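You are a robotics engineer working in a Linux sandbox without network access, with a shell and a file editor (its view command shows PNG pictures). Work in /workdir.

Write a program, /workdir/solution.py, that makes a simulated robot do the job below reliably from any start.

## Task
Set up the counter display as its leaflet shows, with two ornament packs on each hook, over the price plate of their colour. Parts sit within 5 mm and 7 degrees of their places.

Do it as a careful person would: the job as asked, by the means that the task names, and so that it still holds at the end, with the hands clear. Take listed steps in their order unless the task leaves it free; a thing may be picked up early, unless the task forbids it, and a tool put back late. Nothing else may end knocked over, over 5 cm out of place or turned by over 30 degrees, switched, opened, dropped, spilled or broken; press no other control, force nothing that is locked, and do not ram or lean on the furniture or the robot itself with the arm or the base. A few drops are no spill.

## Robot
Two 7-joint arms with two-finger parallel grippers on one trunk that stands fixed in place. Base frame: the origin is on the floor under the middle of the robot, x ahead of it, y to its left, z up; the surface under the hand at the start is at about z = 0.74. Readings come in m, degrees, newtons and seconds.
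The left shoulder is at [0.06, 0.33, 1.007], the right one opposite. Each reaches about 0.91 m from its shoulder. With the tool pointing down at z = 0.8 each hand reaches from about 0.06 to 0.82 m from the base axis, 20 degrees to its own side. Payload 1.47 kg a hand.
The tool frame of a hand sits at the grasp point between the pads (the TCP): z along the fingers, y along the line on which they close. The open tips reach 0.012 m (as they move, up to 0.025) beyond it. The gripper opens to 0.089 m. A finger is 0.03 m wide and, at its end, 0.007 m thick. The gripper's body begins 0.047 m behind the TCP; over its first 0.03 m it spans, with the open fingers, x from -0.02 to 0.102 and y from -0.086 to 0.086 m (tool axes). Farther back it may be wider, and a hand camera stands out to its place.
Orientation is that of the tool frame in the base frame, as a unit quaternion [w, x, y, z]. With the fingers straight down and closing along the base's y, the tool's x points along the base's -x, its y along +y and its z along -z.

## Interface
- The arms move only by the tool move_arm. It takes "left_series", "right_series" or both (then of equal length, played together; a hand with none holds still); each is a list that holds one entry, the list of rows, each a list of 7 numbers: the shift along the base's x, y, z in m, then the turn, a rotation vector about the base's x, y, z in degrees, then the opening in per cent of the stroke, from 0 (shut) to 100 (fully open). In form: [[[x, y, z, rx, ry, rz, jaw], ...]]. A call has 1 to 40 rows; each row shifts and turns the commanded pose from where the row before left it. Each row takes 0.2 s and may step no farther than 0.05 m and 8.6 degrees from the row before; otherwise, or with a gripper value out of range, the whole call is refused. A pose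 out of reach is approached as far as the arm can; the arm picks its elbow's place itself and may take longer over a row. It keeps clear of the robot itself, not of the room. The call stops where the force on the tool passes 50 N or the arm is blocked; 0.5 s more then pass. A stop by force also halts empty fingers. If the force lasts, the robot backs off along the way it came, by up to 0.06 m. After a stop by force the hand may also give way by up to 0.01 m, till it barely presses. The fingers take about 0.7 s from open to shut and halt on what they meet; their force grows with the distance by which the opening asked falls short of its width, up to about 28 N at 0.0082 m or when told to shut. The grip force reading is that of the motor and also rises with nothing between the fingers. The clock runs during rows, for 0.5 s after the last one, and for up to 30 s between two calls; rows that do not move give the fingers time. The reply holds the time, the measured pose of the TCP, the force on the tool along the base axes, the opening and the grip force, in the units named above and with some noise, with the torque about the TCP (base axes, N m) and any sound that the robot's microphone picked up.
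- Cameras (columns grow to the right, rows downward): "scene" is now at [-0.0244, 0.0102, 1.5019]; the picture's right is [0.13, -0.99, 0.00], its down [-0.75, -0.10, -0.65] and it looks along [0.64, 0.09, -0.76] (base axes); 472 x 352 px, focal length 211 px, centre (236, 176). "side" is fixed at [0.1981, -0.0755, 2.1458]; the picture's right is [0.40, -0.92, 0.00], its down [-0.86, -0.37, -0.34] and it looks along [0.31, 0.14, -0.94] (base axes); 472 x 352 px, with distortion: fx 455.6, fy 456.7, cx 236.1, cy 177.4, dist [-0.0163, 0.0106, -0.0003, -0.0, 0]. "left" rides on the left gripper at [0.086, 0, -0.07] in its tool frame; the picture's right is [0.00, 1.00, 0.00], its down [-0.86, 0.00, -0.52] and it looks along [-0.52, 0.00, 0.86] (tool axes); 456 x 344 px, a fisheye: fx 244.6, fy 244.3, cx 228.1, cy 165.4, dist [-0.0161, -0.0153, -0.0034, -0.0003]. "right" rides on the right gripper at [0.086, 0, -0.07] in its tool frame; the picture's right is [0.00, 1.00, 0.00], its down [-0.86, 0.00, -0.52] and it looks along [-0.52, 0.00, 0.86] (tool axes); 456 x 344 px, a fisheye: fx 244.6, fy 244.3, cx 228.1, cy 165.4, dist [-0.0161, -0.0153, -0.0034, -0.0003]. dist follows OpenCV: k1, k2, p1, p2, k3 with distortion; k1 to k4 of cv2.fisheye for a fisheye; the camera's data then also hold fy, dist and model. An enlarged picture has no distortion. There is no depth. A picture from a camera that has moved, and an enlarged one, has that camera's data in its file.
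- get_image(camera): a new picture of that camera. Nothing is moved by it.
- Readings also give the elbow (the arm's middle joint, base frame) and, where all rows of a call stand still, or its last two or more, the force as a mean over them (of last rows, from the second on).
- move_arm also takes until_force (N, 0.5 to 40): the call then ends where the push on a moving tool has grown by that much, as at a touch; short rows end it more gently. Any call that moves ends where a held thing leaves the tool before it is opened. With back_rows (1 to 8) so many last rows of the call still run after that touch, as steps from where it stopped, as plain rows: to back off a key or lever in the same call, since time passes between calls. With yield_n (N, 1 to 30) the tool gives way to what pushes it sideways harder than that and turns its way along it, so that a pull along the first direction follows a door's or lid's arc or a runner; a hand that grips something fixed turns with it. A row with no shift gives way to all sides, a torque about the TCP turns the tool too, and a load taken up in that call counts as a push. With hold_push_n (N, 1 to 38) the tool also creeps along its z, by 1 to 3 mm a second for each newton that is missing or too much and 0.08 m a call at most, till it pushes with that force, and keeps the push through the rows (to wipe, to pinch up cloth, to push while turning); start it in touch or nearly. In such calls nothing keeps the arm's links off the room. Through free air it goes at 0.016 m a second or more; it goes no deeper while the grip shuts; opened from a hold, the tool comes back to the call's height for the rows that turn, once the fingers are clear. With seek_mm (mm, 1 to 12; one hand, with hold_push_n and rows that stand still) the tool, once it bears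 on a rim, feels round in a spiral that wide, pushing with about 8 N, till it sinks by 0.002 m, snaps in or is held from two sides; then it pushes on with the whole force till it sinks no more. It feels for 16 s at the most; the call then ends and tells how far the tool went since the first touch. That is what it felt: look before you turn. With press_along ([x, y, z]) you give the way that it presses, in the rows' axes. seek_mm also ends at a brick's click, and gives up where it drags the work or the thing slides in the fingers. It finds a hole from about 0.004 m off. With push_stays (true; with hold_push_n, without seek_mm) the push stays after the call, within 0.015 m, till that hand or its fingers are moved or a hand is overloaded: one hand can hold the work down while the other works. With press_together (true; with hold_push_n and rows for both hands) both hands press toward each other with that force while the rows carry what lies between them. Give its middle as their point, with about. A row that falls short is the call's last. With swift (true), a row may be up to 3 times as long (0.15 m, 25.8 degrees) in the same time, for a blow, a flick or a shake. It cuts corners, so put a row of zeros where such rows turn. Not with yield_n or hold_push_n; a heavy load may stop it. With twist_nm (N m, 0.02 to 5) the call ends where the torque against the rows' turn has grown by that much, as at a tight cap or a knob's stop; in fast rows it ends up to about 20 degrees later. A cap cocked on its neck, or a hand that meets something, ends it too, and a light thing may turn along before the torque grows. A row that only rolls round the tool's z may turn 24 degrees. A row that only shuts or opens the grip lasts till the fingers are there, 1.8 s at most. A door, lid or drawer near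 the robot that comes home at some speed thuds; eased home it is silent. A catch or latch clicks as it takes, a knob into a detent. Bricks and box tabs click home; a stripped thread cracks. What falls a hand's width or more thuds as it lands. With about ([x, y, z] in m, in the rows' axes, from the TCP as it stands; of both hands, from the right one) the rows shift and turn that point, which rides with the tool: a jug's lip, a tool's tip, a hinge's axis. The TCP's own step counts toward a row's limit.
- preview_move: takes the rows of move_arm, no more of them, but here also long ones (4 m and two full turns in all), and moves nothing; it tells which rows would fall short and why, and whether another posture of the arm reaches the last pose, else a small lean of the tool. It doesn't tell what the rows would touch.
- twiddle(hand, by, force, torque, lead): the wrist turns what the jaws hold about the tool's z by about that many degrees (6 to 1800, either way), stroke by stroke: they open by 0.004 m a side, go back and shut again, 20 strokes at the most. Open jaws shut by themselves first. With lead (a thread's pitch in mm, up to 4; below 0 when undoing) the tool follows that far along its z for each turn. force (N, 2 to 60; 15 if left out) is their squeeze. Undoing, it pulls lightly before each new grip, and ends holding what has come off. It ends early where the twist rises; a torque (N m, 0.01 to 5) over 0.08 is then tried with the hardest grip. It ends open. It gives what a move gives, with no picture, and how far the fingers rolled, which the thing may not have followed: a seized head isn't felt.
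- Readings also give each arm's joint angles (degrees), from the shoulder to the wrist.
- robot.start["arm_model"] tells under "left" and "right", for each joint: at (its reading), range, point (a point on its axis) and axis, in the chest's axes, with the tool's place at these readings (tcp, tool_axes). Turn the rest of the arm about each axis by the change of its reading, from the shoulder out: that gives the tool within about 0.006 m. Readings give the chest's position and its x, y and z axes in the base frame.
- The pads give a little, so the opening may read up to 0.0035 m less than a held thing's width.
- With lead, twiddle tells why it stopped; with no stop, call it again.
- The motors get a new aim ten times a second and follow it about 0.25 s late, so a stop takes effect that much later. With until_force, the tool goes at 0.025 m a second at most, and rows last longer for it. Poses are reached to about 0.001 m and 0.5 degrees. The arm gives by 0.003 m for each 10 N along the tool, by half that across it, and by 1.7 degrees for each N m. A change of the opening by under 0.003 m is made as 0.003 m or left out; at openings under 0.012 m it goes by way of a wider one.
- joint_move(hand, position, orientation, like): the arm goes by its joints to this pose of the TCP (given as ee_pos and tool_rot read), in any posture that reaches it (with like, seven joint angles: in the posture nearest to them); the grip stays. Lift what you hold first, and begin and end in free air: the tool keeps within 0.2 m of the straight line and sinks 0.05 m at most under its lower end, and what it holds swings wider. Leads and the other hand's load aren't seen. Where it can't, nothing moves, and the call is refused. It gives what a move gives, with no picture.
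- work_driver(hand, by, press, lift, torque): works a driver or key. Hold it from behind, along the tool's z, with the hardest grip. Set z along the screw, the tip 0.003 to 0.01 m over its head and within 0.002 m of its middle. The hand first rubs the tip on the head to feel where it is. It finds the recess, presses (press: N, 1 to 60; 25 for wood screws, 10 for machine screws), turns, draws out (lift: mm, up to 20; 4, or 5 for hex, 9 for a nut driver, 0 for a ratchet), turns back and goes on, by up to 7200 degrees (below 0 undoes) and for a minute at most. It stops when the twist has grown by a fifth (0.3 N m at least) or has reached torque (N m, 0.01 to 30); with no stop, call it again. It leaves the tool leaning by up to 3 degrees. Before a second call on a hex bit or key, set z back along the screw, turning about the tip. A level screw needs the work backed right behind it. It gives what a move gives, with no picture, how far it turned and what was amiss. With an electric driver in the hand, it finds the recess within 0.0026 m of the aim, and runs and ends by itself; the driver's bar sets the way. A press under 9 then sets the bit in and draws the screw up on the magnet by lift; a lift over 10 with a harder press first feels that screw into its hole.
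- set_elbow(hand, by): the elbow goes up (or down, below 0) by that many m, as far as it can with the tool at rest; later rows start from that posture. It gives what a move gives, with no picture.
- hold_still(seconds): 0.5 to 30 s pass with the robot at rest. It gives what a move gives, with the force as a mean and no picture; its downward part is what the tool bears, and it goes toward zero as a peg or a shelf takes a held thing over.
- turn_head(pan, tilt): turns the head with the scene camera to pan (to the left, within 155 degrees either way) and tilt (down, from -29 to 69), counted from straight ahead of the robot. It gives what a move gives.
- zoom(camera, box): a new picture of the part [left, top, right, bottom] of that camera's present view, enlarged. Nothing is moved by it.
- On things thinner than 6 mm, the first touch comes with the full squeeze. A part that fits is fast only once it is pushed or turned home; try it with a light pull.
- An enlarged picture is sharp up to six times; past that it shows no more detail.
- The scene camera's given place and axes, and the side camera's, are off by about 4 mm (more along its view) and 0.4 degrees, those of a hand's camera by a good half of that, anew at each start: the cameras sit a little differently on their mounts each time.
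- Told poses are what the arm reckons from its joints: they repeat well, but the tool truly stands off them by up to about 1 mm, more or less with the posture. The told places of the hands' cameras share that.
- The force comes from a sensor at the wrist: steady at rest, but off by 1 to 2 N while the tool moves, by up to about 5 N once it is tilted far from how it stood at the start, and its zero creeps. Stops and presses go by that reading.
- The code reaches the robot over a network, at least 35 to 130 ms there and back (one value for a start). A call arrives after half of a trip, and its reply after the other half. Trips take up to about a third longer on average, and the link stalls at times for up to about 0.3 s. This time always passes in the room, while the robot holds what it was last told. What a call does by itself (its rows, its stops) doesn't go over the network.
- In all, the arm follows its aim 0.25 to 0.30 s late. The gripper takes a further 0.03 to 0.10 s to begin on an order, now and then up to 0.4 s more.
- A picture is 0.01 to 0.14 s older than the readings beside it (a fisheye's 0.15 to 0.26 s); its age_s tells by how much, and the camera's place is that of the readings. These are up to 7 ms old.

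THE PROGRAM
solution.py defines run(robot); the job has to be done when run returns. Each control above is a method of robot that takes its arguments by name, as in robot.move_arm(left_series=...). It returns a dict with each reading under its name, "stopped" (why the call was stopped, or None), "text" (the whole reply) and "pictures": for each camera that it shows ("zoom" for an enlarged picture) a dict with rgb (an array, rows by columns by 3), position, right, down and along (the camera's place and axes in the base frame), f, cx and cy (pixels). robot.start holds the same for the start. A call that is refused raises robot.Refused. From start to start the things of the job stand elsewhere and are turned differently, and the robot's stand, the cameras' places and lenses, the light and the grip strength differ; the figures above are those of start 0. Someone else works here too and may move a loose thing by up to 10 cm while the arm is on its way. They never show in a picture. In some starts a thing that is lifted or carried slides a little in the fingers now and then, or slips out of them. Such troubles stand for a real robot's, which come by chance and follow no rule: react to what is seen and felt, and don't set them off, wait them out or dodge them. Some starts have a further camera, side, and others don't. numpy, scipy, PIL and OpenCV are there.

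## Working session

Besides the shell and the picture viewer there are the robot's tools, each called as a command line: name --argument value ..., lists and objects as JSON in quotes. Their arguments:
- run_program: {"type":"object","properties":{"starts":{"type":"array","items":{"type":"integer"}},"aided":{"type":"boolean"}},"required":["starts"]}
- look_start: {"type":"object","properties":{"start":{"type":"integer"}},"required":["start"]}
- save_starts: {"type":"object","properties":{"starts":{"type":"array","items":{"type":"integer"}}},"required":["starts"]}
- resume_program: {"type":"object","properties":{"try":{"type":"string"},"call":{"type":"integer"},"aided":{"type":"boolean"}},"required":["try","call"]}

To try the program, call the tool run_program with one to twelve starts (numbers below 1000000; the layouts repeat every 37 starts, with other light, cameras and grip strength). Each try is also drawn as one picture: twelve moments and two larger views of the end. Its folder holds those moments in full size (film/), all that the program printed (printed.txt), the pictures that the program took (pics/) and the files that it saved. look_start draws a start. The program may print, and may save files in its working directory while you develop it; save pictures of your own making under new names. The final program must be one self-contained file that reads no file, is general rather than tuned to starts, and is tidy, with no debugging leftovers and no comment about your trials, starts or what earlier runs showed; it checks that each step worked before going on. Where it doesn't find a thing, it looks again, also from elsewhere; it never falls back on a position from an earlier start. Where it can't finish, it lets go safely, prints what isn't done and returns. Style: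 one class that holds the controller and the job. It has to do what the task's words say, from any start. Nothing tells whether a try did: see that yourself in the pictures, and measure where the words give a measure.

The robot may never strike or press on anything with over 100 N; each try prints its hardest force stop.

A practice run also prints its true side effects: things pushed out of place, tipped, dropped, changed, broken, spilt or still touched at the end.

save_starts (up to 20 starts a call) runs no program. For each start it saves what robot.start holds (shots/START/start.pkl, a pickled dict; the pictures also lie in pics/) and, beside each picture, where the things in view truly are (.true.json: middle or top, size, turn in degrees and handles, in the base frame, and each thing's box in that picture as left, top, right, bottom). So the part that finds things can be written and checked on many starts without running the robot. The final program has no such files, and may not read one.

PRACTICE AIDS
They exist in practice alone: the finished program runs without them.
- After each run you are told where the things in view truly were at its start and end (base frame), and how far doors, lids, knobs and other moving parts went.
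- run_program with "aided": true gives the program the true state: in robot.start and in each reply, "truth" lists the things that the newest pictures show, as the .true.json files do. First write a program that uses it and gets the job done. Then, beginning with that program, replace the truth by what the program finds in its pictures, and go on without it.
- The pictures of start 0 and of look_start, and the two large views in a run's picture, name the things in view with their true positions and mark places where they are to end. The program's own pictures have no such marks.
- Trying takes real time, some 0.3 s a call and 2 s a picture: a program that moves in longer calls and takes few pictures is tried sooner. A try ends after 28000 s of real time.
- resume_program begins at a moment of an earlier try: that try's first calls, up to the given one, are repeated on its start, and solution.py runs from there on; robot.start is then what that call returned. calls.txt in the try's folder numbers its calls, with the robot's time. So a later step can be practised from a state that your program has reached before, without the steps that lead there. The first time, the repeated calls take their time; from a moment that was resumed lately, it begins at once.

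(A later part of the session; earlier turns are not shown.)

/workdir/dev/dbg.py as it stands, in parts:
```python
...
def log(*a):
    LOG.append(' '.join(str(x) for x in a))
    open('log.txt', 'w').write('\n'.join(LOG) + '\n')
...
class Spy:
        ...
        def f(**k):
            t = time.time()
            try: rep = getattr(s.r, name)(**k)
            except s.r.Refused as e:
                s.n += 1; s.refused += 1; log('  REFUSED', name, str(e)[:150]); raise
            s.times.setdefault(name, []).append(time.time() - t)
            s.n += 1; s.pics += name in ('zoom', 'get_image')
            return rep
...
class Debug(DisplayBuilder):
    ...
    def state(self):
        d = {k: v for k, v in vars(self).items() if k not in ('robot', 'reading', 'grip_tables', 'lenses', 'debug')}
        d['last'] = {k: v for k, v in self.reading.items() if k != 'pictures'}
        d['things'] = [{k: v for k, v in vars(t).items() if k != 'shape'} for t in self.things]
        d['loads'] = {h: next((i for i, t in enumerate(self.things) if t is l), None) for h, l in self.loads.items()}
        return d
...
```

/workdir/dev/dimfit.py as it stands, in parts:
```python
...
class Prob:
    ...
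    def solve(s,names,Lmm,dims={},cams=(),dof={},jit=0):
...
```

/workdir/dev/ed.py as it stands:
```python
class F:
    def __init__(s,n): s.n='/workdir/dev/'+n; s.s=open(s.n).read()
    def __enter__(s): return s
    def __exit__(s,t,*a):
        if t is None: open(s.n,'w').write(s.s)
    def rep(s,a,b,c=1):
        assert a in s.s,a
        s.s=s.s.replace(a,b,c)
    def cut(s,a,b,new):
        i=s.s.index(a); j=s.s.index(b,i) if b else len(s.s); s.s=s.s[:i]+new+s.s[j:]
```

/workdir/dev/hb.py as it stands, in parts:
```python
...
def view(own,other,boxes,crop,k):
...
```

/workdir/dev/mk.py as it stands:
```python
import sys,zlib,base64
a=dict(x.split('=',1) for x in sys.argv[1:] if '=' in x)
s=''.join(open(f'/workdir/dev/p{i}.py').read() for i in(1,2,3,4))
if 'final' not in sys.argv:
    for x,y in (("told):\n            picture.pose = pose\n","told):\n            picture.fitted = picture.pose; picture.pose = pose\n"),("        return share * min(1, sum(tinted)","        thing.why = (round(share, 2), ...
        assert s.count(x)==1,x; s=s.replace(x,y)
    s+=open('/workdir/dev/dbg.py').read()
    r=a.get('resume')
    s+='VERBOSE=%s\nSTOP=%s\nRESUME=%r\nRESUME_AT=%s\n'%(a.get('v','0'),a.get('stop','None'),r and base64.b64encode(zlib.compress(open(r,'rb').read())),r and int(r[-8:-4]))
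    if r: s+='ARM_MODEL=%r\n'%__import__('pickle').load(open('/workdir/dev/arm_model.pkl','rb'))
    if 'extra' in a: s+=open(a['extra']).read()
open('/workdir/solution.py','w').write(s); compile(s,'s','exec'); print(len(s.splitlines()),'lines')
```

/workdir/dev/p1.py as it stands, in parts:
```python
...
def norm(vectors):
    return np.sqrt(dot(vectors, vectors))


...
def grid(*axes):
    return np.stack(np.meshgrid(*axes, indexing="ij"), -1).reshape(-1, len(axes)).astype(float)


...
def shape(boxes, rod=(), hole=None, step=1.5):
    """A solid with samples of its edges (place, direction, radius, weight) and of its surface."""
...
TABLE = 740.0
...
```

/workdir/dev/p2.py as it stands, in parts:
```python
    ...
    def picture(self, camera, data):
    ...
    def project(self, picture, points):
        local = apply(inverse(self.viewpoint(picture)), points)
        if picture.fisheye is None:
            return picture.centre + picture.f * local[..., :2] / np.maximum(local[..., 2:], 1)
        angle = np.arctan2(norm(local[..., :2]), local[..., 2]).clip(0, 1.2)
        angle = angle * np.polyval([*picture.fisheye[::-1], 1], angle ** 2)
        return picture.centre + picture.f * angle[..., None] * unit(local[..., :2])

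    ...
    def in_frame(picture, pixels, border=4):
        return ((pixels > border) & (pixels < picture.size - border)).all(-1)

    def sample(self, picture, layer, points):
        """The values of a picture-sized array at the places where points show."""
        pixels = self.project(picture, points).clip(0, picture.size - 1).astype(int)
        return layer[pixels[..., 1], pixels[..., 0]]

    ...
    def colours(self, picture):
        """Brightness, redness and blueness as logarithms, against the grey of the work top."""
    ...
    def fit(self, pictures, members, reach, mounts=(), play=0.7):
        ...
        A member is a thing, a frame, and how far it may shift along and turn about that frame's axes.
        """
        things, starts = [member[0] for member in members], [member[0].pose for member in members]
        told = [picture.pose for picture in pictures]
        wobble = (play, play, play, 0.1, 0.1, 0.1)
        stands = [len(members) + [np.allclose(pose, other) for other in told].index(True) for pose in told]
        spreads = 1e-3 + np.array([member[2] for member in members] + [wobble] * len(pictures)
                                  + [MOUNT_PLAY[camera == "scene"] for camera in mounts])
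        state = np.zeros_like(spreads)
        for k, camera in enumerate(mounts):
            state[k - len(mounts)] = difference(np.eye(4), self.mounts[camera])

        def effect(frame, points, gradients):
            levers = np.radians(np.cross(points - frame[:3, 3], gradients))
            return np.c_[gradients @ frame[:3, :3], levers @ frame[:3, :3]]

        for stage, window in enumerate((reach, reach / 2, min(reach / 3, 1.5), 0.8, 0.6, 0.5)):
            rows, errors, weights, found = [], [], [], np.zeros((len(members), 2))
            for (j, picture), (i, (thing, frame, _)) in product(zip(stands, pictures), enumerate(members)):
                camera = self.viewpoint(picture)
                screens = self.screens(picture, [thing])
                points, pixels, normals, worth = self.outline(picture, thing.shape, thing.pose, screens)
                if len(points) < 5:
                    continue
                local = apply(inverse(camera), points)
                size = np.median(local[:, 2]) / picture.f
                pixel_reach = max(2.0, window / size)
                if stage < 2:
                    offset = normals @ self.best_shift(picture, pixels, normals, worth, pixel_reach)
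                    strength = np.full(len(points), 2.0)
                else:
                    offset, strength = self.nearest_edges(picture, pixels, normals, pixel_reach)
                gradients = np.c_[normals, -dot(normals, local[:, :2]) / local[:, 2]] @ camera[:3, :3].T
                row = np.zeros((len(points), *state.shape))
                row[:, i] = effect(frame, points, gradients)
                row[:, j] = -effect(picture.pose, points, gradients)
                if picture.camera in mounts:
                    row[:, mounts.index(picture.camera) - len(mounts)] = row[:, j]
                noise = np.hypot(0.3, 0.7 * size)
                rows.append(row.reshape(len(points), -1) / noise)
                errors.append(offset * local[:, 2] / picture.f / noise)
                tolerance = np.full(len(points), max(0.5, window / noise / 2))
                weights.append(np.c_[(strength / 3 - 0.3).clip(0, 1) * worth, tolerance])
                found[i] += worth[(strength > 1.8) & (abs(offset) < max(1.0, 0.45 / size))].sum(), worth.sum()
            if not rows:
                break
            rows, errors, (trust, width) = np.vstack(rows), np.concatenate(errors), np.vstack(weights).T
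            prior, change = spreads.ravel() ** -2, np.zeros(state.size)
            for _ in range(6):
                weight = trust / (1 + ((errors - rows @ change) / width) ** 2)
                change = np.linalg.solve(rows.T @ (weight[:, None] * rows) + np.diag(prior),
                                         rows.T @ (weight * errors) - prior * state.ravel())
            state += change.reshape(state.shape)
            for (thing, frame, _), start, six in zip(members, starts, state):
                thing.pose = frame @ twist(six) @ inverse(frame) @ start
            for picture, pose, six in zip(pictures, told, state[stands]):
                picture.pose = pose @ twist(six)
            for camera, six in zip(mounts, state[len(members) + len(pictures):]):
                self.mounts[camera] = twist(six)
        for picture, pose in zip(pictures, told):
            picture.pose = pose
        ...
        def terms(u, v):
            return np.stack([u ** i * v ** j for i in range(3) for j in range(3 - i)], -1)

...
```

```bash
cd /workdir/dev; cp -r /workdir/dev /workdir/dev_bak35 2>/dev/null; grep -n "colours(\|\.tint(\|\.maps\|\.image" p?.py dbg.py | cut -c1-170; sed -n 1,205p p3.py
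```

```text
p2.py:66:            return cv2.warpAffine(picture.image, warp, tuple(map(int, whole.size)), flags=cv2.INTER_CUBIC,
p2.py:74:        whole.image = spread(coarse)
p2.py:78:            exposure = cv2.GaussianBlur(whole.image[area], (0, 0), 30) / (cv2.GaussianBlur(part, (0, 0), 30) + 0.1)
p2.py:79:            whole.image[area] = (part * exposure).clip(0, 255)
p2.py:90:    def colours(self, picture):
p2.py:92:        if "colours" not in picture.maps:
p2.py:93:            logs = np.log(cv2.GaussianBlur(picture.image, (0, 0), 0.8).clip(0) + 4)
p2.py:99:            picture.maps["colours"] = layers - np.median(grey if len(grey) else values, axis=0)
p2.py:100:        return np.moveaxis(picture.maps["colours"], 2, 0)
p2.py:104:        light, red, blue = self.colours(picture)
p2.py:153:        if scale not in picture.maps:
p2.py:154:            image = cv2.resize(picture.image, None, fx=scale, fy=scale, interpolation=cv2.INTER_AREA)
p2.py:165:            picture.maps[scale] = np.array(maps)
p2.py:166:        return picture.maps[scale]
p2.py:207:        if "noise" not in picture.maps:
p2.py:208:            picture.maps["noise"] = np.median(norm(picture.image[:, 2:] - picture.image[:, :-2]))
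p2.py:211:        profile = sum(cv2.remap(picture.image, (lines + k * normals[:, None, ::-1] * (-1, 1)).astype(np.float32),
p2.py:220:        return offset, (merit[best] > 0) * here[best] / (picture.maps["noise"] + 1)
p2.py:314:            tinted += list(self.sample(picture, self.tint(picture, thing.colour), inner[seen]))
p2.py:358:        tint, probes = self.tint(picture, colour), grid((-0.6, 0, 0.6), (-0.6, 0, 0.6), (0.3, 0.65, 1))
p2.py:425:                contrasts[k] += self.sample(picture, self.colours(picture)[0], points[seen]).std()
p2.py:491:        light, red, blue = self.colours(picture)
p2.py:516:        light, red, blue = self.colours(picture)
p2.py:533:        strange = ((light > 0.15) | (np.hypot(red, blue) > 0.15)) & ~self.tint(picture, "green")
dbg.py:31:            im = cv2.resize(p.image[:, :, ::-1].clip(0, 255).astype('u1'), None, fx=1, fy=1)
dbg.py:63:        pickle.dump((self.state(), [{**{k: v for k, v in vars(p).items() if k != 'maps'}, 'image': p.image.clip(0, 255).astype('u1')} for p in pictures], *more)

    # ------------------------------------------------------ reach and clearance

    def postures(self, hand, tools):
        """For each pose of the tool: the postures that give it, and how awkward they are."""
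        rolls = around(165, 5)
        flange = (tools[..., None, :, :] @ turn("z", rolls - 180))[..., :3, :3]
        ray = tools[..., None, :3, 3] - flange @ WRIST - self.shoulders[hand]
        upper, fore = norm(UPPER_ARM), norm(FOREARM)
        upper_slant, fore_slant = np.arctan2(*UPPER_ARM[::2]), np.arctan2(*FOREARM[::2])
        bend = np.arccos(((dot(ray, ray) - upper ** 2 - fore ** 2) / (2 * upper * fore)).clip(-1, 1))
        elbow = bend + upper_slant - fore_slant
        slant = upper_slant + np.arctan2(fore * np.sin(bend), upper + fore * np.cos(bend))
        ray, pitch_axis = unit(ray), flange[..., 1]
        across = pitch_axis - dot(ray, pitch_axis)[..., None] * ray
        share = -dot(ray, pitch_axis) / (np.tan(elbow - slant) * norm(across) + 1e-9)
        possible, share, across = (bend > 0.3) & (abs(share) < 1), share.clip(-1, 1)[..., None], unit(across)
        joints, costs = [], []
        for branch in (1, -1):
            sag = share * across + branch * np.sqrt(1 - share ** 2) * np.cross(ray, across)
            y, cos, sin = np.cross(ray, sag), np.cos(slant)[..., None], np.sin(slant)[..., None]
            x, z = sin * ray + cos * sag, cos * ray - sin * sag
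            sign = np.where(x[..., 2] > 0, -1, 1)
            fore_x = np.cos(elbow)[..., None] * x - np.sin(elbow)[..., None] * z
            fore_z = np.cross(fore_x, y)
            q = np.degrees(np.stack([-np.arctan2(sign * z[..., 1], sign * z[..., 0]),
                                     sign * np.arccos(z[..., 2].clip(-1, 1)),
                                     -np.arctan2(sign * y[..., 2], -sign * x[..., 2]), elbow,
                                     np.arctan2(dot(fore_x, pitch_axis), dot(y, pitch_axis)),
                                     np.arctan2(-dot(fore_z, flange[..., 0]), dot(fore_z, flange[..., 2])),
                                     np.radians(rolls) + 0 * elbow], -1))
            q[..., ::2] *= SIDES[hand]
            swivel = np.degrees(np.arctan2(y[..., 2], -sag[..., 2]))
            spare = np.minimum(q - self.limits[0], self.limits[1] - q)
            cost = ((swivel / 50) ** 2 + (q[..., 4] / 120) ** 2 + ((1 - spare / 30).clip(0) ** 2).sum(-1)
                    + ((70 - q[..., 3]).clip(0) / 25) ** 2 + 2 * np.exp(-(q[..., 5].clip(0) / 25) ** 2)
                    + ((q[..., [3, 5]] - 135).clip(0) ** 2).sum(-1) / 200)
            joints.append(q)
            costs.append(np.where(possible & (spare.min(-1) > 8) & (abs(swivel) < 80), cost, np.inf))
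        return np.concatenate(joints, -2), np.concatenate(costs, -1)

    def easiest(self, hand, paths):
        """For each short path of the tool: the postures along it, and how awkward they are."""
        joints, costs = self.postures(hand, paths)
        costs = costs.mean(1)
        return joints[np.arange(len(paths)), :, costs.argmin(1)], costs.min(1)

    def stations(self, hand, tool, offset):
        """The postures with the tool at a pose, at an offset from it and drawn back; None if they are out of reach."""
        joints, cost = self.easiest(hand, np.array([[tool, shift(*offset) @ tool, tool @ shift(z=-STANDOFF)]]))
        return joints[0] if np.isfinite(cost[0]) else None

    def akin(self, hand, tool, like):
        """The posture for a pose of the tool that is most like another one; None if there is none."""
        joints, costs = self.postures(hand, tool)
        change = joints - like
        change[:, 0], change[:, 2] = change[:, 0] + change[:, 2], 0.2 * (change[:, 0] - change[:, 2])
        costs = norm(change) + 5 * costs
        return joints[costs.argmin()] if np.isfinite(costs.min()) and norm(change[costs.argmin()]) < 90 else None

    def staleness(self, hand, tools):
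        """A cost for those poses of a hand that are like its recent ones, so that a new try differs from the last."""
        recent = np.reshape([tool for other, tool in self.visits if other == hand], (-1, 1, 4, 4))
        return np.exp(-(norm((tools - recent) @ self.eyes[hand][:, 3]) / 50) ** 2).sum(0) ** 2

    @staticmethod
    def nearer_first(thing):
        return sorted(SIDES, key=lambda hand: -SIDES[hand] * middle_of(thing)[1])

    def obstacles(self, but=()):
        """Points on everything that stands on the work top."""
        things = [thing for thing in self.things if not any(thing is other for other in but)]
        sway = [apply(thing.pose, SWAY) for thing in things if thing.kind == "hook" and thing.place and self.wary]
        return np.vstack([apply(thing.pose, thing.shape.cloud) for thing in things] + sway + [self.clutter])

    def surroundings(self, hand, cell=8):
        """Points on all that an arm has to keep clear of; nothing can be where it is now."""
        other = [apply(pose, skin(boxes, 30)) for pose, boxes in self.arm_solids(OTHER[hand])]
        groups = [(thin(self.obstacles([self.loads[hand]]), cell), 0.5),
                  (np.vstack([skin(TRUNK + 25 * SHRINK, 50), *other]), FREE)]
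        for pose, boxes in self.arm_solids(hand)[1:]:
            groups = [(points[~inside(boxes - margin * SHRINK, apply(inverse(pose), points))], margin)
                      for points, margin in groups]
        return np.vstack([points for points, _ in groups])

    def room(self, solids, points, limit):
        """The least distance, up to a limit, of solids from some points, the work top and the wall."""
        for pose, boxes in solids:
            tips = apply(pose, corners(boxes))
            limit = min(limit, tips[:, 2].min() - TABLE, self.before_wall(tips).min())
            if limit <= 0:
                return 0.0
            limit = gaps(boxes, (points - pose[:3, 3]) @ pose[:3, :3], np.zeros((1, 3)), limit)[0]
        return limit

    def hand_solids(self, hand, tool):
        """A hand and what it holds, with the tool at a pose."""
        load = self.loads[hand]
        return [(tool, hand_boxes(self.opening(hand)))] + ([(tool @ load.grip, load.shape.bulk)] if load else [])

    def arm_room(self, hand, joints, points, limit):
        _, fore, wrist, tool = self.links(hand, joints)
        return self.room(self.hand_solids(hand, tool) + list(zip((fore, wrist), LINK_BOXES[1:])), points, limit)

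    # ------------------------------------------------------------------ routes

    def way_out(self, hand, tool, joints):
        """A pose in free air, with its posture, that the tool gets to in a roomy straight line from a tight place."""
        points = self.surroundings(hand, 3)
        start = self.arm_room(hand, joints, points, FREE)
        best = 30 / (start + 1), tool, joints
        inward = unit((self.shoulders[hand] - tool[:3, 3]) * (1, 1, 0))
        ways = [UP - tool[:3, 2], -tool[:3, 2], UP, UP + inward, UP + 3 * inward, -tool[:3, 1], tool[:3, 1]]
        for way in unit(np.array(ways)) if start < FREE else ():
            posture, risk, dread = joints, 0, self.chance.uniform(1, 1.5)
            for length in np.arange(8, 200, 8):
                pose = shift(*length * way) @ tool
                posture = self.akin(hand, pose, posture)
                room = -1 if posture is None else self.arm_room(hand, posture, points, FREE)
                if room < min(start - 0.5, 4) or room <= 0 and length > 25:
                    break
                risk += dread / (room + 1) ** 2
                best = min(best, (risk + 30 / (room + 1), pose, posture), key=lambda entry: entry[0])
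                if risk + 30 / (FREE + 1) >= best[0]:
                    break
        return best[1:]

    def route(self, hand, goal):
        """The postures to pass through on the way to another."""
        ends, points = [self.joints(hand), goal], self.surroundings(hand)
        room, nodes, verdicts = min(self.arm_room(hand, joints, points, FREE) for joints in ends), list(ends), {}
        for count, share, via in ((0, 0.75, []), (30, 0.75, []), (40, 0.55, []), (40, 0.55, [PARKED]), (60, 0.3, [])):
            nodes += [*via, *self.detours(hand, [ends[0], *via, goal], count, (110, 65), points, share * room)]
            verdicts = {leg: free for leg, free in verdicts.items() if free}
            path = self.shortest(hand, np.array(nodes), verdicts, points, share * room)
            if path:
                for spread in (70, 50, 30) * 3 if self.loads[hand] else ():
                    nodes += self.detours(hand, path, 14, (-140, spread), points, share * room)
                    path = self.shortest(hand, np.array(nodes), verdicts, points, share * room)
                    heights = self.links(hand, np.linspace(path[:-1], path[1:], 5))[3][..., 2, 3]
                    if spread < 70 and heights.max() < max(heights[0, 0], heights[-1, -1]) + 25:
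                        break
                return path
        raise Setback(f"there is no free way for the {hand} arm")

    def detours(self, hand, path, count, scatter, points, needed):
        """Roomy postures scattered round a path: each the lowest from a rise on."""
        rise, spread = scatter
        for share in self.chance.uniform(-0.3, len(path) - 0.7, count):
            like = np.array([np.interp(share, range(len(path)), angles) for angles in np.transpose(path)])
            tool = shift(*self.chance.normal(0, spread, 3)) @ self.links(hand, like)[3]
            for height in np.arange(max(rise, TABLE + 60 - tool[2, 3]), max(rise, 0) + 60, 25):
                joints = self.akin(hand, shift(z=height) @ tool, like)
                if joints is not None and self.arm_room(hand, joints, points, FREE) > needed + 4:
                    yield joints
                    break

    def hazard(self, hand, postures):
        """What it would cost if a load fell in some postures: from high up, off the work top or on other things."""
        load = self.loads[hand]
        spots = (self.links(hand, postures)[3] @ load.grip @ shift(*load.shape.middle))[..., :3, 3]
        others = np.vstack([thin(self.clutter * (1, 1, 0), 50), (0, 0, 0)])
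        nearest = norm(spots[..., None, :2] - others[:, :2]).min(-1)
        height = (spots[..., 2] - TABLE).clip(0)
        overboard = np.exp(-self.inset(spots).clip(-20) / (0.45 * height + 10))
        return (height / 160) ** 4 + 40 * overboard + 3 * (nearest < 90)

    def shortest(self, hand, nodes, verdicts, points, needed):
        """The shortest roomy way from the first of some postures to the second; for a load, also the safest."""
        spans = norm((nodes[:, None] - nodes) * JOINT_WEIGHTS) + 20
        lengths = spans * (1 + sum(self.hazard(hand, nodes[:, None] * share + nodes * (1 - share))
                                   for share in np.arange(0.1, 1, 0.2)) / 5 if self.loads[hand] else 1)
        for (a, b), free in verdicts.items():
            lengths[a, b] *= free
        while True:
            distances, previous = dijkstra(lengths, indices=0, return_predecessors=True)
            if np.isinf(distances[1]):
                return None
            path = [1]
            while path[0]:
                path.insert(0, previous[path[0]])
            for a, b in zip(path, path[1:]):
                if (a, b) not in verdicts:
                    between = self.chance.permutation(np.linspace(nodes[a], nodes[b], int(spans[a, b] / 3))[1:])
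                    verdicts[a, b] = verdicts[b, a] = all(self.arm_room(hand, joints, points, needed + 1) > needed
                                                          for joints in between)
                if not verdicts[a, b]:
                    lengths[a, b] = lengths[b, a] = 0
                    break
            else:
                return list(nodes[path])

    def insight(self, edges, eyes, solids):
        """For each eye: how firmly the edges that it sees pin down a shift, as a matrix."""
        edges = edges[:48]
        rays = edges[:, :3] - eyes[:, None]
        hidden = self.hidden(np.tile(edges[:, :3], (len(eyes), 1)), np.repeat(eyes, len(edges), 0), solids)
        normals = np.cross(unit(rays), edges[:, 3:]) * ~hidden.reshape(*rays.shape[:2], 1)
        return normals.transpose(0, 2, 1) @ normals / len(edges)

    def vantage(self, hand, groups, others=(), distances=(220, 290, 370), lowest=15):
        """A pose and posture from which a hand sees of some groups of edges what some other eyes do not."""
        middle = np.mean([group[:, :3].mean(0) for group in groups], 0)
        azimuth, elevation, distance = grid(np.arange(0, 360, 15), np.arange(lowest, 85, 13), distances).T
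        views = shift(*middle) @ turn("z", azimuth) @ turn("y", 90 + elevation) @ shift(z=-distance)
```

```bash
cd /workdir/dev; sed -n 275,457p p3.py; sed -n 1,110p p1.py
```

```text
                    reach[h, row] = cost + 10 / room if room > 10 else np.inf
            reach[h] += self.staleness(hand, tools)
        for row in np.flatnonzero(np.isfinite(reach).any(0)):
            tool, width = tools[row], table.widths[row]
            shut, spread = hand_boxes(width), hand_boxes(width + 2 * slack)
            spread[:, 0, 2] -= STANDOFF
            tips = apply(tool, corners(np.vstack([shut, spread])))
            room = np.minimum(tips[:, 2].min() - TABLE + PAD_SHIFTS @ tool[2, :3], self.before_wall(tips).min() - 10)
            local = apply(inverse(tool), points)
            tests = [(spread, apply(inverse(tool), own), 2), (spread, local, 10)]
            for boxes, cloud, limit in tests + [(shut, local - step @ tool[:3, :3], 10) for step in path]:
                live = np.flatnonzero((room > 0.8) & wanted[:, row].any(0))
                if len(live):
                    room[live] = np.minimum(room[live], 10 / limit * gaps(boxes, cloud, PAD_SHIFTS[live], limit))
            tight = np.where((room > 0.8) & wanted[:, row], 4 / room.clip(0.8, 10), np.inf)
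            costs[:, row] = reach[:, row, None] + tight + table.costs[row] / 2 + 0.4 * (1 + tool[2, 2])
        return costs

    def slack(self):
        """How far the fingers open beyond each side of a part that they are to take."""
        return PICK_SLACK if self.wary else LEAST_SLACK

    def takings(self, thing, pose=None):
        """The ways to have a thing in a hand: as it is held now, or picked up from a pose."""
        if pose is None and any(thing is load for load in self.loads.values()):
            costs = np.full((len(SIDES), 1, len(PAD_SHIFTS)), np.inf)
            costs[[thing is self.loads[hand] for hand in SIDES], 0, 0] = 0
            table = SimpleNamespace(frames=inverse(thing.grip)[None], widths=[thing.width],
                                    costs=np.zeros(costs.shape[1:]))
        else:
            table, pose = self.grip_tables[thing.kind], thing.pose if pose is None else pose
            costs = self.options(thing, pose, np.outer((LIFT, LIFT / 2, 0), UP), self.slack())
        return SimpleNamespace(thing=thing, pose=pose, table=table, costs=costs)

    def plan(self, takings, pose, path):
        """The cheapest way to take a thing and bring it to a pose, or to one that looks the same."""
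        thing, table, picks = takings.thing, takings.table, takings.costs
        targets = self.variants(thing.kind, pose)
        costs = np.array([picks + self.options(thing, target, path, PLACE_SLACK, picks, table) for target in targets])
        for t, h, row, k in zip(*np.unravel_index(costs.argsort(None)[:np.isfinite(costs).sum()], costs.shape)):
            hand, frame = list(SIDES)[h], table.frames[row] @ shift(*PAD_SHIFTS[k])
            if all(end is None or self.stations(hand, end @ frame, offset) is not None
                   for end, offset in ((takings.pose, LIFT * UP), (targets[t], path[0]))):
                return SimpleNamespace(cost=costs[t, h, row, k], thing=thing, hand=hand, frame=frame,
                                       width=table.widths[row], variant=t, target=targets[t])
        return SimpleNamespace(cost=np.inf)

    # ------------------------------------------------------------------ places

    def holder(self, kind, key):
        """The thing that has been put in a place of the display, if any."""
        return next((thing for thing in self.all(kind) if thing.place == key), None)

    def seat(self, kind, key):
        """A place of the display: the pose of its part, the offsets of the way there, and what bears the part."""
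        base = self.all("base")[0]
        if kind == "upright":
            pose, bearers = base.pose @ shift(key * SOCKET[0], SOCKET[1], FLOOR) @ turn("z", 90 + 90 * key), [base]
        elif kind == "plate":
            pose, bearers = base.pose @ shift(COLUMNS[key], RAIL, FLOOR), [base]
        elif kind == "bar":
            bearers = [self.holder("upright", side) for side in (-1, 1)]
            left, right = (apply(upright.pose, (0, 0, SLOT_FLOOR)) for upright in bearers)
            pose = shift(*(left + right) / 2) @ turn("z", np.degrees(np.arctan2(*(right - left)[1::-1])))
        elif kind == "hook":
            bearers = [self.holder("bar", 0)]
            facing = turn("z", 0 if bearers[0].pose[:3, 0] @ base.pose[:3, 0] > 0 else 180)
            notch = bearers[0].pose @ facing @ shift(COLUMNS[key], 0, NOTCH_FLOOR)
            pose = notch @ turn("x", -np.degrees(notch[2, 1]) / 2) @ shift(z=-CLIP_CEILING)  # a leaning bar gives way
        else:
            bearers = [self.holder("hook", key[0])]
            (_, knee, tip), depth = np.array(ROD), PACK_DEPTHS[key[1]]
            rod = apply(bearers[0].pose, [tip - (0, 14, 0), tip - (0, 0, 1.5), knee + UP, (0, -depth, knee[2])])
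            pose = shift(*rod[-1] - (HOLE + HOLE_RADIUS - ROD_RADIUS) * UP)
            pose[:3, :3] = base.pose[:3, :3]
            return pose, np.vstack([rod - pose[:3, 3] - HOLE * UP, 0.4 * UP]), bearers
        return pose, np.outer((DEPTHS[kind] + HOVER, DEPTHS[kind] / 2, 0), UP), bearers

    @staticmethod
    def variants(kind, pose):
        return [pose, pose @ turn("z", 180)] if kind in REVERSIBLE else [pose]

    def free_poses(self, thing, near=(470, 0), further=()):
        """Poses in which a thing could be put on the bare work top: upright ones first, roomy and near a spot."""
        points = thin(self.obstacles([thing]), 10)
        spots = thin(self.bare, 25)
        spots = spots[self.over_top(spots, 45)]
        room = norm(spots[:, None, :2] - points[:, :2]).min(1)
        spots = spots[np.argsort(norm(spots[:, :2] - near) / 5 - room.clip(0, 90))]
        for number, attitude in enumerate([*resting(thing.kind), *further]):
            turns = turn("z", np.arange(0, 180 if thing.kind in REVERSIBLE and not number else 360, 45)) @ attitude
            chosen = np.full((1, 3), np.inf)
            for spot in spots:
                if len(chosen) < (5 if number else 8) and norm(chosen - spot).min() > 70:
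                    poses = [pose for pose in shift(*spot) @ turns
                             if self.over_top(apply(pose, corners(thing.shape.bulk)), 20).all()
                             and self.room([(shift(z=20) @ pose, thing.shape.bulk)], points + 20 * UP, 19) > 18]
                    chosen = np.vstack([chosen, spot]) if poses else chosen
                    yield from poses

    def plan_stopover(self, takings, pose, path):
        """The best way to put a thing down where it can be taken on to a pose, at once or by further stopovers."""
        thing, best = takings.thing, SimpleNamespace(cost=np.inf)
        onward = np.min([self.options(thing, target, path, PLACE_SLACK)
                         for target in self.variants(thing.kind, pose)], 0)
        for number, stop in enumerate(self.free_poses(thing) if np.isfinite(onward).any() else ()):
            if best.cost < 7 + number / 3:
                break
            costs = self.takings(thing, stop).costs
            remainder = (costs + onward).min()
            if np.isfinite(remainder):
                onward = np.minimum(onward, costs + remainder + 3)
                plan = self.plan(takings, stop, DESCENT)
                plan.cost += remainder
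                best = min(best, plan, key=lambda option: option.cost)
        return best

    def resting_place(self, hand):
        """A pose on its own side of the work top to which a hand can bring its load; else the one that it has."""
        load = self.loads[hand]
        lowest = min(apply(pose, corners(boxes))[:, 2].min() for pose, boxes in self.hand_solids(hand, self.tool(hand)))
        as_held = shift(*-middle_of(load)[:2], 3 - lowest) @ load.pose
        poses = self.free_poses(load, (480, 250 * SIDES[hand]), [as_held])
        plans = (self.plan(self.takings(load), pose, DESCENT) for pose in poses)
        return next((plan.target for plan in plans if np.isfinite(plan.cost)), load.pose)

    def escapes(self, thing):
        """Shifts that slide a hemmed-in thing to where it can be picked up, the best first."""
        points, middle, found = self.obstacles([thing]), middle_of(thing), []
        points = apply(inverse(thing.pose), points[points[:, 2] > extent_of(thing)[:, 2].min() + 2.5])
        for way in turn("z", np.arange(0, 360, 22.5))[:, :3, 0]:
            moves = np.outer(np.arange(10, 190, 10), way)
            free = gaps(thing.shape.bulk, points, moves @ thing.pose[:3, :3], 3) > 2
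            free &= self.over_top(middle + moves, 45)
            for move in moves[free.cumprod() > 0][2::3]:
                rise = np.diff(self.support(thing.kind, np.array([middle, middle + move]), False))
                cost = self.takings(thing, shift(*move + rise * UP) @ thing.pose).costs.min()
                if np.isfinite(cost):
                    found.append((cost + norm(move) / 20, move))
                    break
        return [move for _, move in sorted(found, key=lambda entry: entry[0])]

    def plan_drag(self, thing):
        """A way to draw a hemmed-in thing out with a fingertip on it, if there is one."""
        azimuth, tilt, roll = grid(np.arange(0, 360, 15), (0, 20, 35, 50, 60, 70, 78), np.arange(0, 360, 90)).T
        tools = turn("z", azimuth) @ turn("y", 180 + tilt) @ turn("z", roll)
        tips = np.c_[-np.sign(tools[:, 2, :2].round(3)) * (16, 7.5), np.full(len(tools), tip_depth(0))]
        body = apply(thing.pose, corners(thing.shape.boxes[:1]))
        tools = shift(*body.mean(0)[:2], body[:, 2].max()) @ tools @ shift(*-tips.T)
        points = np.vstack([thin(self.obstacles([thing]), 5), skin(TRUNK, 50)])
        for move, hand in product(self.escapes(thing), self.nearer_first(thing)):
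            paths = shift(*np.linspace(0, move, 7).T) @ tools[:, None]
            paths = np.concatenate([paths[:, [0, -1]] @ shift(z=-STANDOFF), paths], 1)
            joints, costs = self.easiest(hand, paths)
            for k in np.argsort(costs + tilt / 20 + self.staleness(hand, tools))[:np.isfinite(costs).sum()]:
                if all(self.room([(frames[3], hand_boxes(0)), *zip(frames[1:3], LINK_BOXES[1:])], points, 4) > 3
                       for frames in zip(*self.links(hand, joints[k]))):
                    return SimpleNamespace(thing=thing, hand=hand, tool=tools[k], joints=joints[k, 0], move=move)

    @staticmethod
    def colour_for(kind, key):
        return {"upright": "pale", "bar": "steel", "hook": "dark", "plate": key, "pack": np.ravel(key)[0]}[kind]

    def loose(self, kind, key):
        """The parts that could go to a place."""
        return [thing for thing in self.all(kind, self.colour_for(kind, key)) if thing.place is None]

    def plan_ahead(self):
        """A stopover for a part that the growing display would put out of reach, if there is such a part."""
        real = list(self.things)
        now = {id(thing): self.takings(thing) for thing in real if thing.kind in GRIPS and thing.place is None}
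        try:
            for kind, key in PLACES:
                if not self.holder(kind, key):
                    pose, path, _ = self.seat(kind, key)
                    for part in self.loose(kind, key):
                        if self.takings(part).costs.min() > max(5, now[id(part)].costs.min() + 1):
                            plan = self.plan_stopover(now[id(part)], pose, path)
                            if np.isfinite(plan.cost):
                                return plan
                    self.things.append(make(kind, None, pose, key))
        finally:
            self.things = real
"""Sets up the counter display as its leaflet shows.

Lengths are in millimetres and angles in degrees, except in the calls to the
robot. Poses are 4 x 4 matrices in the base frame. A part's own frame has its
origin in the middle of its foot, x along its width, y to its back and z up.
"""
from collections import Counter
from itertools import product
from types import SimpleNamespace

import cv2
import numpy as np
from scipy.sparse.csgraph import dijkstra
from scipy.spatial.transform import Rotation


# ------------------------------------------------------------------ geometry

def shift(x=0.0, y=0.0, z=0.0):
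    pose = np.zeros(np.broadcast(x, y, z).shape + (4, 4)) + np.eye(4)
    pose[..., 0, 3], pose[..., 1, 3], pose[..., 2, 3] = x, y, z
    return pose


def turn(axis, degrees):
    i, j = {"x": (1, 2), "y": (2, 0), "z": (0, 1)}[axis]
    angle = np.radians(degrees)
    pose = np.zeros(np.shape(angle) + (4, 4)) + np.eye(4)
    pose[..., i, i] = pose[..., j, j] = np.cos(angle)
    pose[..., j, i], pose[..., i, j] = np.sin(angle), -np.sin(angle)
    return pose


def twist(six):
    """The pose of a shift followed by a rotation vector."""
    pose = shift(*six[:3])
    pose[:3, :3] = Rotation.from_rotvec(six[3:], degrees=True).as_matrix()
    return pose


def difference(start, end):
    """The shift and the rotation vector, in base axes, from one pose to another."""
    rotation = Rotation.from_matrix(end[:3, :3] @ start[:3, :3].T)
    return np.r_[end[:3, 3] - start[:3, 3], rotation.as_rotvec(degrees=True)]


def apply(pose, points):
    return np.asarray(points, float) @ pose[:3, :3].T + pose[:3, 3]


def dot(a, b):
    return (a * b).sum(-1)


def norm(vectors):
    return np.sqrt(dot(vectors, vectors))


def unit(vectors):
    return vectors / (norm(vectors)[..., None] + 1e-12)


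def grid(*axes):
    return np.stack(np.meshgrid(*axes, indexing="ij"), -1).reshape(-1, len(axes)).astype(float)


def around(limit, step):
    return np.arange(-int(limit / step), int(limit / step) + 1) * step


inverse = np.linalg.inv
CUBE, UP, SHRINK = grid(*[(0, 1)] * 3) > 0, np.array([0.0, 0, 1]), np.array([[1], [-1]])


# -------------------------------------------------------------------- shapes

def block(x, y, z):
    """A box as its low and high corner; a single number is a width about zero."""
    return np.sort([(-a / 2, a / 2) if np.isscalar(a) else a for a in (x, y, z)], axis=1).T


def tube(x, y, outer, inner, z):
    walls = [block(outer, (s * inner / 2, s * outer / 2), z) for s in (-1, 1)]
    walls += [block((s * inner / 2, s * outer / 2), inner, z) for s in (-1, 1)]
    return [wall + (x, y, 0) for wall in walls]


def comb(length, gap, y, z):
    """What is left of a strip that has a gap at each of the display's three columns."""
    ends = [-length / 2] + [x + s * gap / 2 for x in COLUMNS.values() for s in (-1, 1)] + [length / 2]
    return [block(ends[i:i + 2], y, z) for i in range(0, 8, 2)]


def corners(boxes):
    boxes = np.asarray(boxes)
    return np.where(CUBE, boxes[:, 1:], boxes[:, :1]).reshape(-1, 3)


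def inside(boxes, points):
    return ((points[:, None] > boxes[:, 0]) & (points[:, None] < boxes[:, 1])).all(2).any(1)


def skin(boxes, step):
    """Points on the faces of boxes."""
    faces = []
    for low, high in boxes:
        ticks = [np.linspace(a, b, int((b - a) / step) + 2) for a, b in zip(low, high)]
        faces += [grid(*[t[[0, -1]] if k == axis else t for k, t in enumerate(ticks)]) for axis in range(3)]
    return np.unique(np.vstack(faces), axis=0)
```

```bash
cd /workdir/dev; sed -n 110,128p p1.py; python3 - <<'E'
from ed import F
with F('p2.py') as f:
    f.rep('''        if "colours" not in picture.maps:
            logs = np.log(cv2.GaussianBlur(picture.image, (0, 0), 0.8).clip(0) + 4)
            layers = np.dstack([logs[..., 1], logs[..., 0] - logs[..., 1], logs[..., 2] - logs[..., 1]])
            top = grid(np.arange(430, 760, 6), np.arange(-330, 480, 6), [TABLE])
            top = top[self.in_frame(picture, self.project(picture, top))]
            values = self.sample(picture, layers, top) if len(top) > 3000 else layers[::6, ::6].reshape(-1, 3)
            grey = values[norm(values[:, 1:]) < 0.25]
            picture.maps["colours"] = layers - np.median(grey if len(grey) else values, axis=0)
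        return np.moveaxis(picture.maps["colours"], 2, 0)
''','''        layers = np.empty_like(picture.image)
        for k, channel in enumerate((1, 0, 2)):
            layers[..., k] = np.log(cv2.GaussianBlur(picture.image[..., channel], (0, 0), 0.8).clip(0) + 4)
            layers[..., k] -= layers[..., 0] if k else 0
        top = grid(np.arange(430, 760, 6), np.arange(-330, 480, 6), [TABLE])
        top = top[self.in_frame(picture, self.project(picture, top))]
        values = self.sample(picture, layers, top) if len(top) > 3000 else layers[::6, ::6].reshape(-1, 3)
        grey = values[norm(values[:, 1:]) < 0.25]
        layers -= np.median(grey if len(grey) else values, axis=0)
        return np.moveaxis(layers, 2, 0)
''')
    f.rep('''        light, red, blue = self.colours(picture)
        neutral = np.hypot(red, blue) < 0.16
        return {"red": (red > 0.4) & (blue > -0.3),
                "green": (red < -0.17) & (blue < -0.06),
                "blue": (blue - red > 0.2) & (blue > 0.03),
                "wood": (red > 0.08) & (red < 0.5) & (blue < -0.28),
                "dark": neutral & (light < -0.36),
                "pale": neutral & (light > -0.25),
                "white": neutral & (light > 0.12),
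                "steel": (red > -0.16) & (red < 0.5) & (blue < 0.16)}[name]  # it mirrors the wood that it rests on
''','''        if name not in picture.maps:
            light, red, blue = self.colours(picture)
            neutral = np.hypot(red, blue) < 0.16
            masks = {"red": (red > 0.4) & (blue > -0.3),
                     "green": (red < -0.17) & (blue < -0.06),
                     "blue": (blue - red > 0.2) & (blue > 0.03),
                     "wood": (red > 0.08) & (red < 0.5) & (blue < -0.28),
                     "dark": neutral & (light < -0.36),
                     "pale": neutral & (light > -0.25),
                     "white": neutral & (light > 0.12),
                     "steel": (red > -0.16) & (red < 0.5) & (blue < 0.16)}  # it mirrors the wood that it rests on
            picture.maps.update({key: np.packbits(mask, 1) for key, mask in masks.items()})
        return np.unpackbits(picture.maps[name], 1, picture.image.shape[1]).view(bool)
''')
    f.rep('''            image = cv2.resize(picture.image, None, fx=scale, fy=scale, interpolation=cv2.INTER_AREA)
            image = 25 * np.sqrt(image.clip(0) + 10)
            dx, dy = cv2.Sobel(image, -1, 1, 0) / 8, cv2.Sobel(image, -1, 0, 1) / 8
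            even, odd = (dx * dx - dy * dy).mean(2), (2 * dx * dy).mean(2)
            power = np.hypot(even, odd) + 1e-6
            strength = power / (power + max(25 * np.median(power), 6))
            maps = []
            for angle in np.arange(8) * np.pi / 4:
                layer = strength * ((even * np.cos(angle) + odd * np.sin(angle)) / power).clip(0) ** 2
                layer = cv2.GaussianBlur(cv2.dilate(layer.astype(np.float32), np.ones((3, 3))), (0, 0), 0.8)
                maps.append(np.pad(100 * (layer - 0.7 * cv2.blur(layer, (21, 21))), 1).round().astype(np.int8))
            picture.maps[scale] = np.array(maps)
''','''            even, odd = slants(picture.image, scale)
            picture.maps[scale] = np.zeros((8, *np.add(even.shape, 2)), np.int8)
            for target, angle in zip(picture.maps[scale], np.arange(8, dtype=np.float32) * np.pi / 4):
                layer = (even * np.cos(angle) + odd * np.sin(angle)).clip(0) ** 2
                layer = cv2.GaussianBlur(cv2.dilate(layer, np.ones((3, 3))), (0, 0), 0.8)
                target[1:-1, 1:-1] = np.rint(100 * (layer - 0.7 * cv2.blur(layer, (21, 21))))
''')
    f.rep('''    @staticmethod
    def edge_maps(picture, scale):
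''','''    @staticmethod
    def slants(image, scale):
        """The cosine and sine of twice the angle of each scaled pixel's gradient, times the root of its strength."""
        even = odd = 0
        for channel in np.moveaxis(image, 2, 0):
            channel = cv2.resize(channel, None, fx=scale, fy=scale, interpolation=cv2.INTER_AREA)
            channel = 25 * np.sqrt(channel.clip(0) + 10)
            dx, dy = cv2.Sobel(channel, -1, 1, 0, scale=1 / 8), cv2.Sobel(channel, -1, 0, 1, scale=1 / 8)
            even += (dx * dx - dy * dy) / 3
            odd += 2 * dx * dy / 3
        del channel, dx, dy
        power = np.hypot(even, odd) + 1e-6
        power = np.sqrt(power * (power + max(25 * np.median(power), 6)))
        return even / power, odd / power

    def edge_maps(self, picture, scale):
''')
    f.rep("even, odd = slants(","even, odd = self.slants(")
    f.rep("np.median(norm(picture.image[:, 2:] - picture.image[:, :-2]))","np.median(norm(picture.image[::3, 2:] - picture.image[::3, :-2]))")
    f.rep("            rows, errors, weights, found = [], [], [], np.zeros((len(members), 2))\n","            terms, found = [], np.zeros((len(members), 2))\n")
    f.rep('''                row = np.zeros((len(points), *state.shape))
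                row[:, i] = effect(frame, points, gradients)
                row[:, j] = -effect(picture.pose, points, gradients)
                if picture.camera in mounts:
                    row[:, mounts.index(picture.camera) - len(mounts)] = row[:, j]
                noise = np.hypot(0.3, 0.7 * size)
                rows.append(row.reshape(len(points), -1) / noise)
                errors.append(offset * local[:, 2] / picture.f / noise)
                tolerance = np.full(len(points), max(0.5, window / noise / 2))
                weights.append(np.c_[(strength / 3 - 0.3).clip(0, 1) * worth, tolerance])
''','''                effects = {i: effect(frame, points, gradients), j: -effect(picture.pose, points, gradients)}
                if picture.camera in mounts:
                    effects[mounts.index(picture.camera) - len(mounts)] = effects[j]
                noise = np.hypot(0.3, 0.7 * size)
                terms.append((unknowns[list(effects)].ravel(), np.hstack(list(effects.values())) / noise,
                              offset * local[:, 2] / picture.f / noise,
                              (strength / 3 - 0.3).clip(0, 1) * worth, max(0.5, window / noise / 2)))
''')
    f.rep('''            if not rows:
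                break
            rows, errors, (trust, width) = np.vstack(rows), np.concatenate(errors), np.vstack(weights).T
            prior, change = spreads.ravel() ** -2, np.zeros(state.size)
            for _ in range(6):
                weight = trust / (1 + ((errors - rows @ change) / width) ** 2)
                change = np.linalg.solve(rows.T @ (weight[:, None] * rows) + np.diag(prior),
                                         rows.T @ (weight * errors) - prior * state.ravel())
''','''            if not terms:
                break
            prior, change = spreads.ravel() ** -2, np.zeros(state.size)
            for _ in range(6):
                matrix, pull = np.diag(prior), -prior * state.ravel()
                for columns, rows, errors, trust, width in terms:
                    weighted = rows.T * trust / (1 + ((errors - rows @ change[columns]) / width) ** 2)
                    matrix[np.ix_(columns, columns)] += weighted @ rows
                    pull[columns] += weighted @ errors
                change = np.linalg.solve(matrix, pull)
''')
    f.rep("        state = np.zeros_like(spreads)\n","        state, unknowns = np.zeros_like(spreads), np.arange(spreads.size).reshape(spreads.shape)\n")
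E
python3 mk.py final; timeout 500 python3 t_mem.py ../solution.py | tee /tmp/mem_c.txt; diff <(tail -19 /tmp/mem_b.txt) <(tail -19 /tmp/mem_c.txt) | head -50
```

```text
def thin(points, cell):
    """One of the points from each cube of a size."""
    return points[np.unique(np.floor(points / cell) @ (1, 4096, 4096 ** 2), return_index=True)[1]]


def gaps(boxes, points, moves, limit):
    """The least distance, up to a limit, between points and boxes, for each of some shifts of the boxes."""
    least = np.full(len(moves), float(limit))
    low, high = boxes[:, 0] + moves.min(0) - limit, boxes[:, 1] + moves.max(0) + limit
    points = points[((points > low.min(0)) & (points < high.max(0))).all(1)]
    for box, near in zip(boxes, ((points > low[:, None]) & (points < high[:, None])).all(2)):
        if near.any():
            local = points[near] - moves[:, None]
            least = np.minimum(least, norm(np.maximum(box[0] - local, local - box[1]).clip(0)).min(1))
    return least


2052 lines
libs 77
module 95 95
init 105 105
  panorama     peak 105 -> 159, now 124
  sweep        peak 159 -> 172, now 173
  matches      peak 159 -> 175, now 175
  find         peak 159 -> 176, now 176
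  overviews    peak 182 -> 220, now 221
  overviews    peak 220 -> 250, now 250
  fit          peak 250 -> 270, now 254
  sweep        peak 272 -> 285, now 285
  settle       peak 272 -> 285, now 285
  find         peak 270 -> 285, now 285
  map_clutter  peak 295 -> 442, now 315
end 266 442 19 things 29 s
leaflet white [890.55  25.24 868.85]
base white [671.94 -22.72 763.  ]
rack wood [636.45 283.98 752.5 ]
rest wood [484.41  10.1  745.5 ]
pack blue [547.04 -25.04 778.  ]
pack blue [ 548.22 -234.02  778.  ]
pack red [ 676.21 -236.05  778.  ]
pack red [ 593.51 -337.62  778.  ]
pack green [ 769.21 -274.12  778.  ]
pack green [ 493.57 -217.34  778.  ]
upright pale [693.01 320.51 820.  ]
upright pale [694.8  250.39 820.  ]
plate blue [608.93 283.16 760.  ]
plate red [648.83 284.22 760.  ]
plate green [568.9  282.16 760.  ]
hook dark [516.5  243.48 755.1 ]
hook dark [455.46 338.55 755.1 ]
hook dark [677.33 405.06 755.1 ]
bar steel [434.01 -49.96 751.  ]
1c1
< leaflet white [890.6   25.26 868.85]
---
> leaflet white [890.55  25.24 868.85]
6c6
< pack blue [ 548.23 -234.02  778.  ]
---
> pack blue [ 548.22 -234.02  778.  ]
8,9c8,9
< pack red [ 593.52 -337.62  778.  ]
< pack green [ 769.22 -274.11  778.  ]
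---
> pack red [ 593.51 -337.62  778.  ]
> pack green [ 769.21 -274.12  778.  ]
14c14
< plate red [648.84 284.22 760.  ]
---
> plate red [648.83 284.22 760.  ]
16,19c16,19
< hook dark [516.5  243.47 755.1 ]
< hook dark [455.46 338.57 755.1 ]
< hook dark [677.34 405.07 755.1 ]
< bar steel [434.   -49.98 751.  ]
---
> hook dark [516.5  243.48 755.1 ]
> hook dark [455.46 338.55 755.1 ]
> hook dark [677.33 405.06 755.1 ]
> bar steel [434.01 -49.96 751.  ]
```

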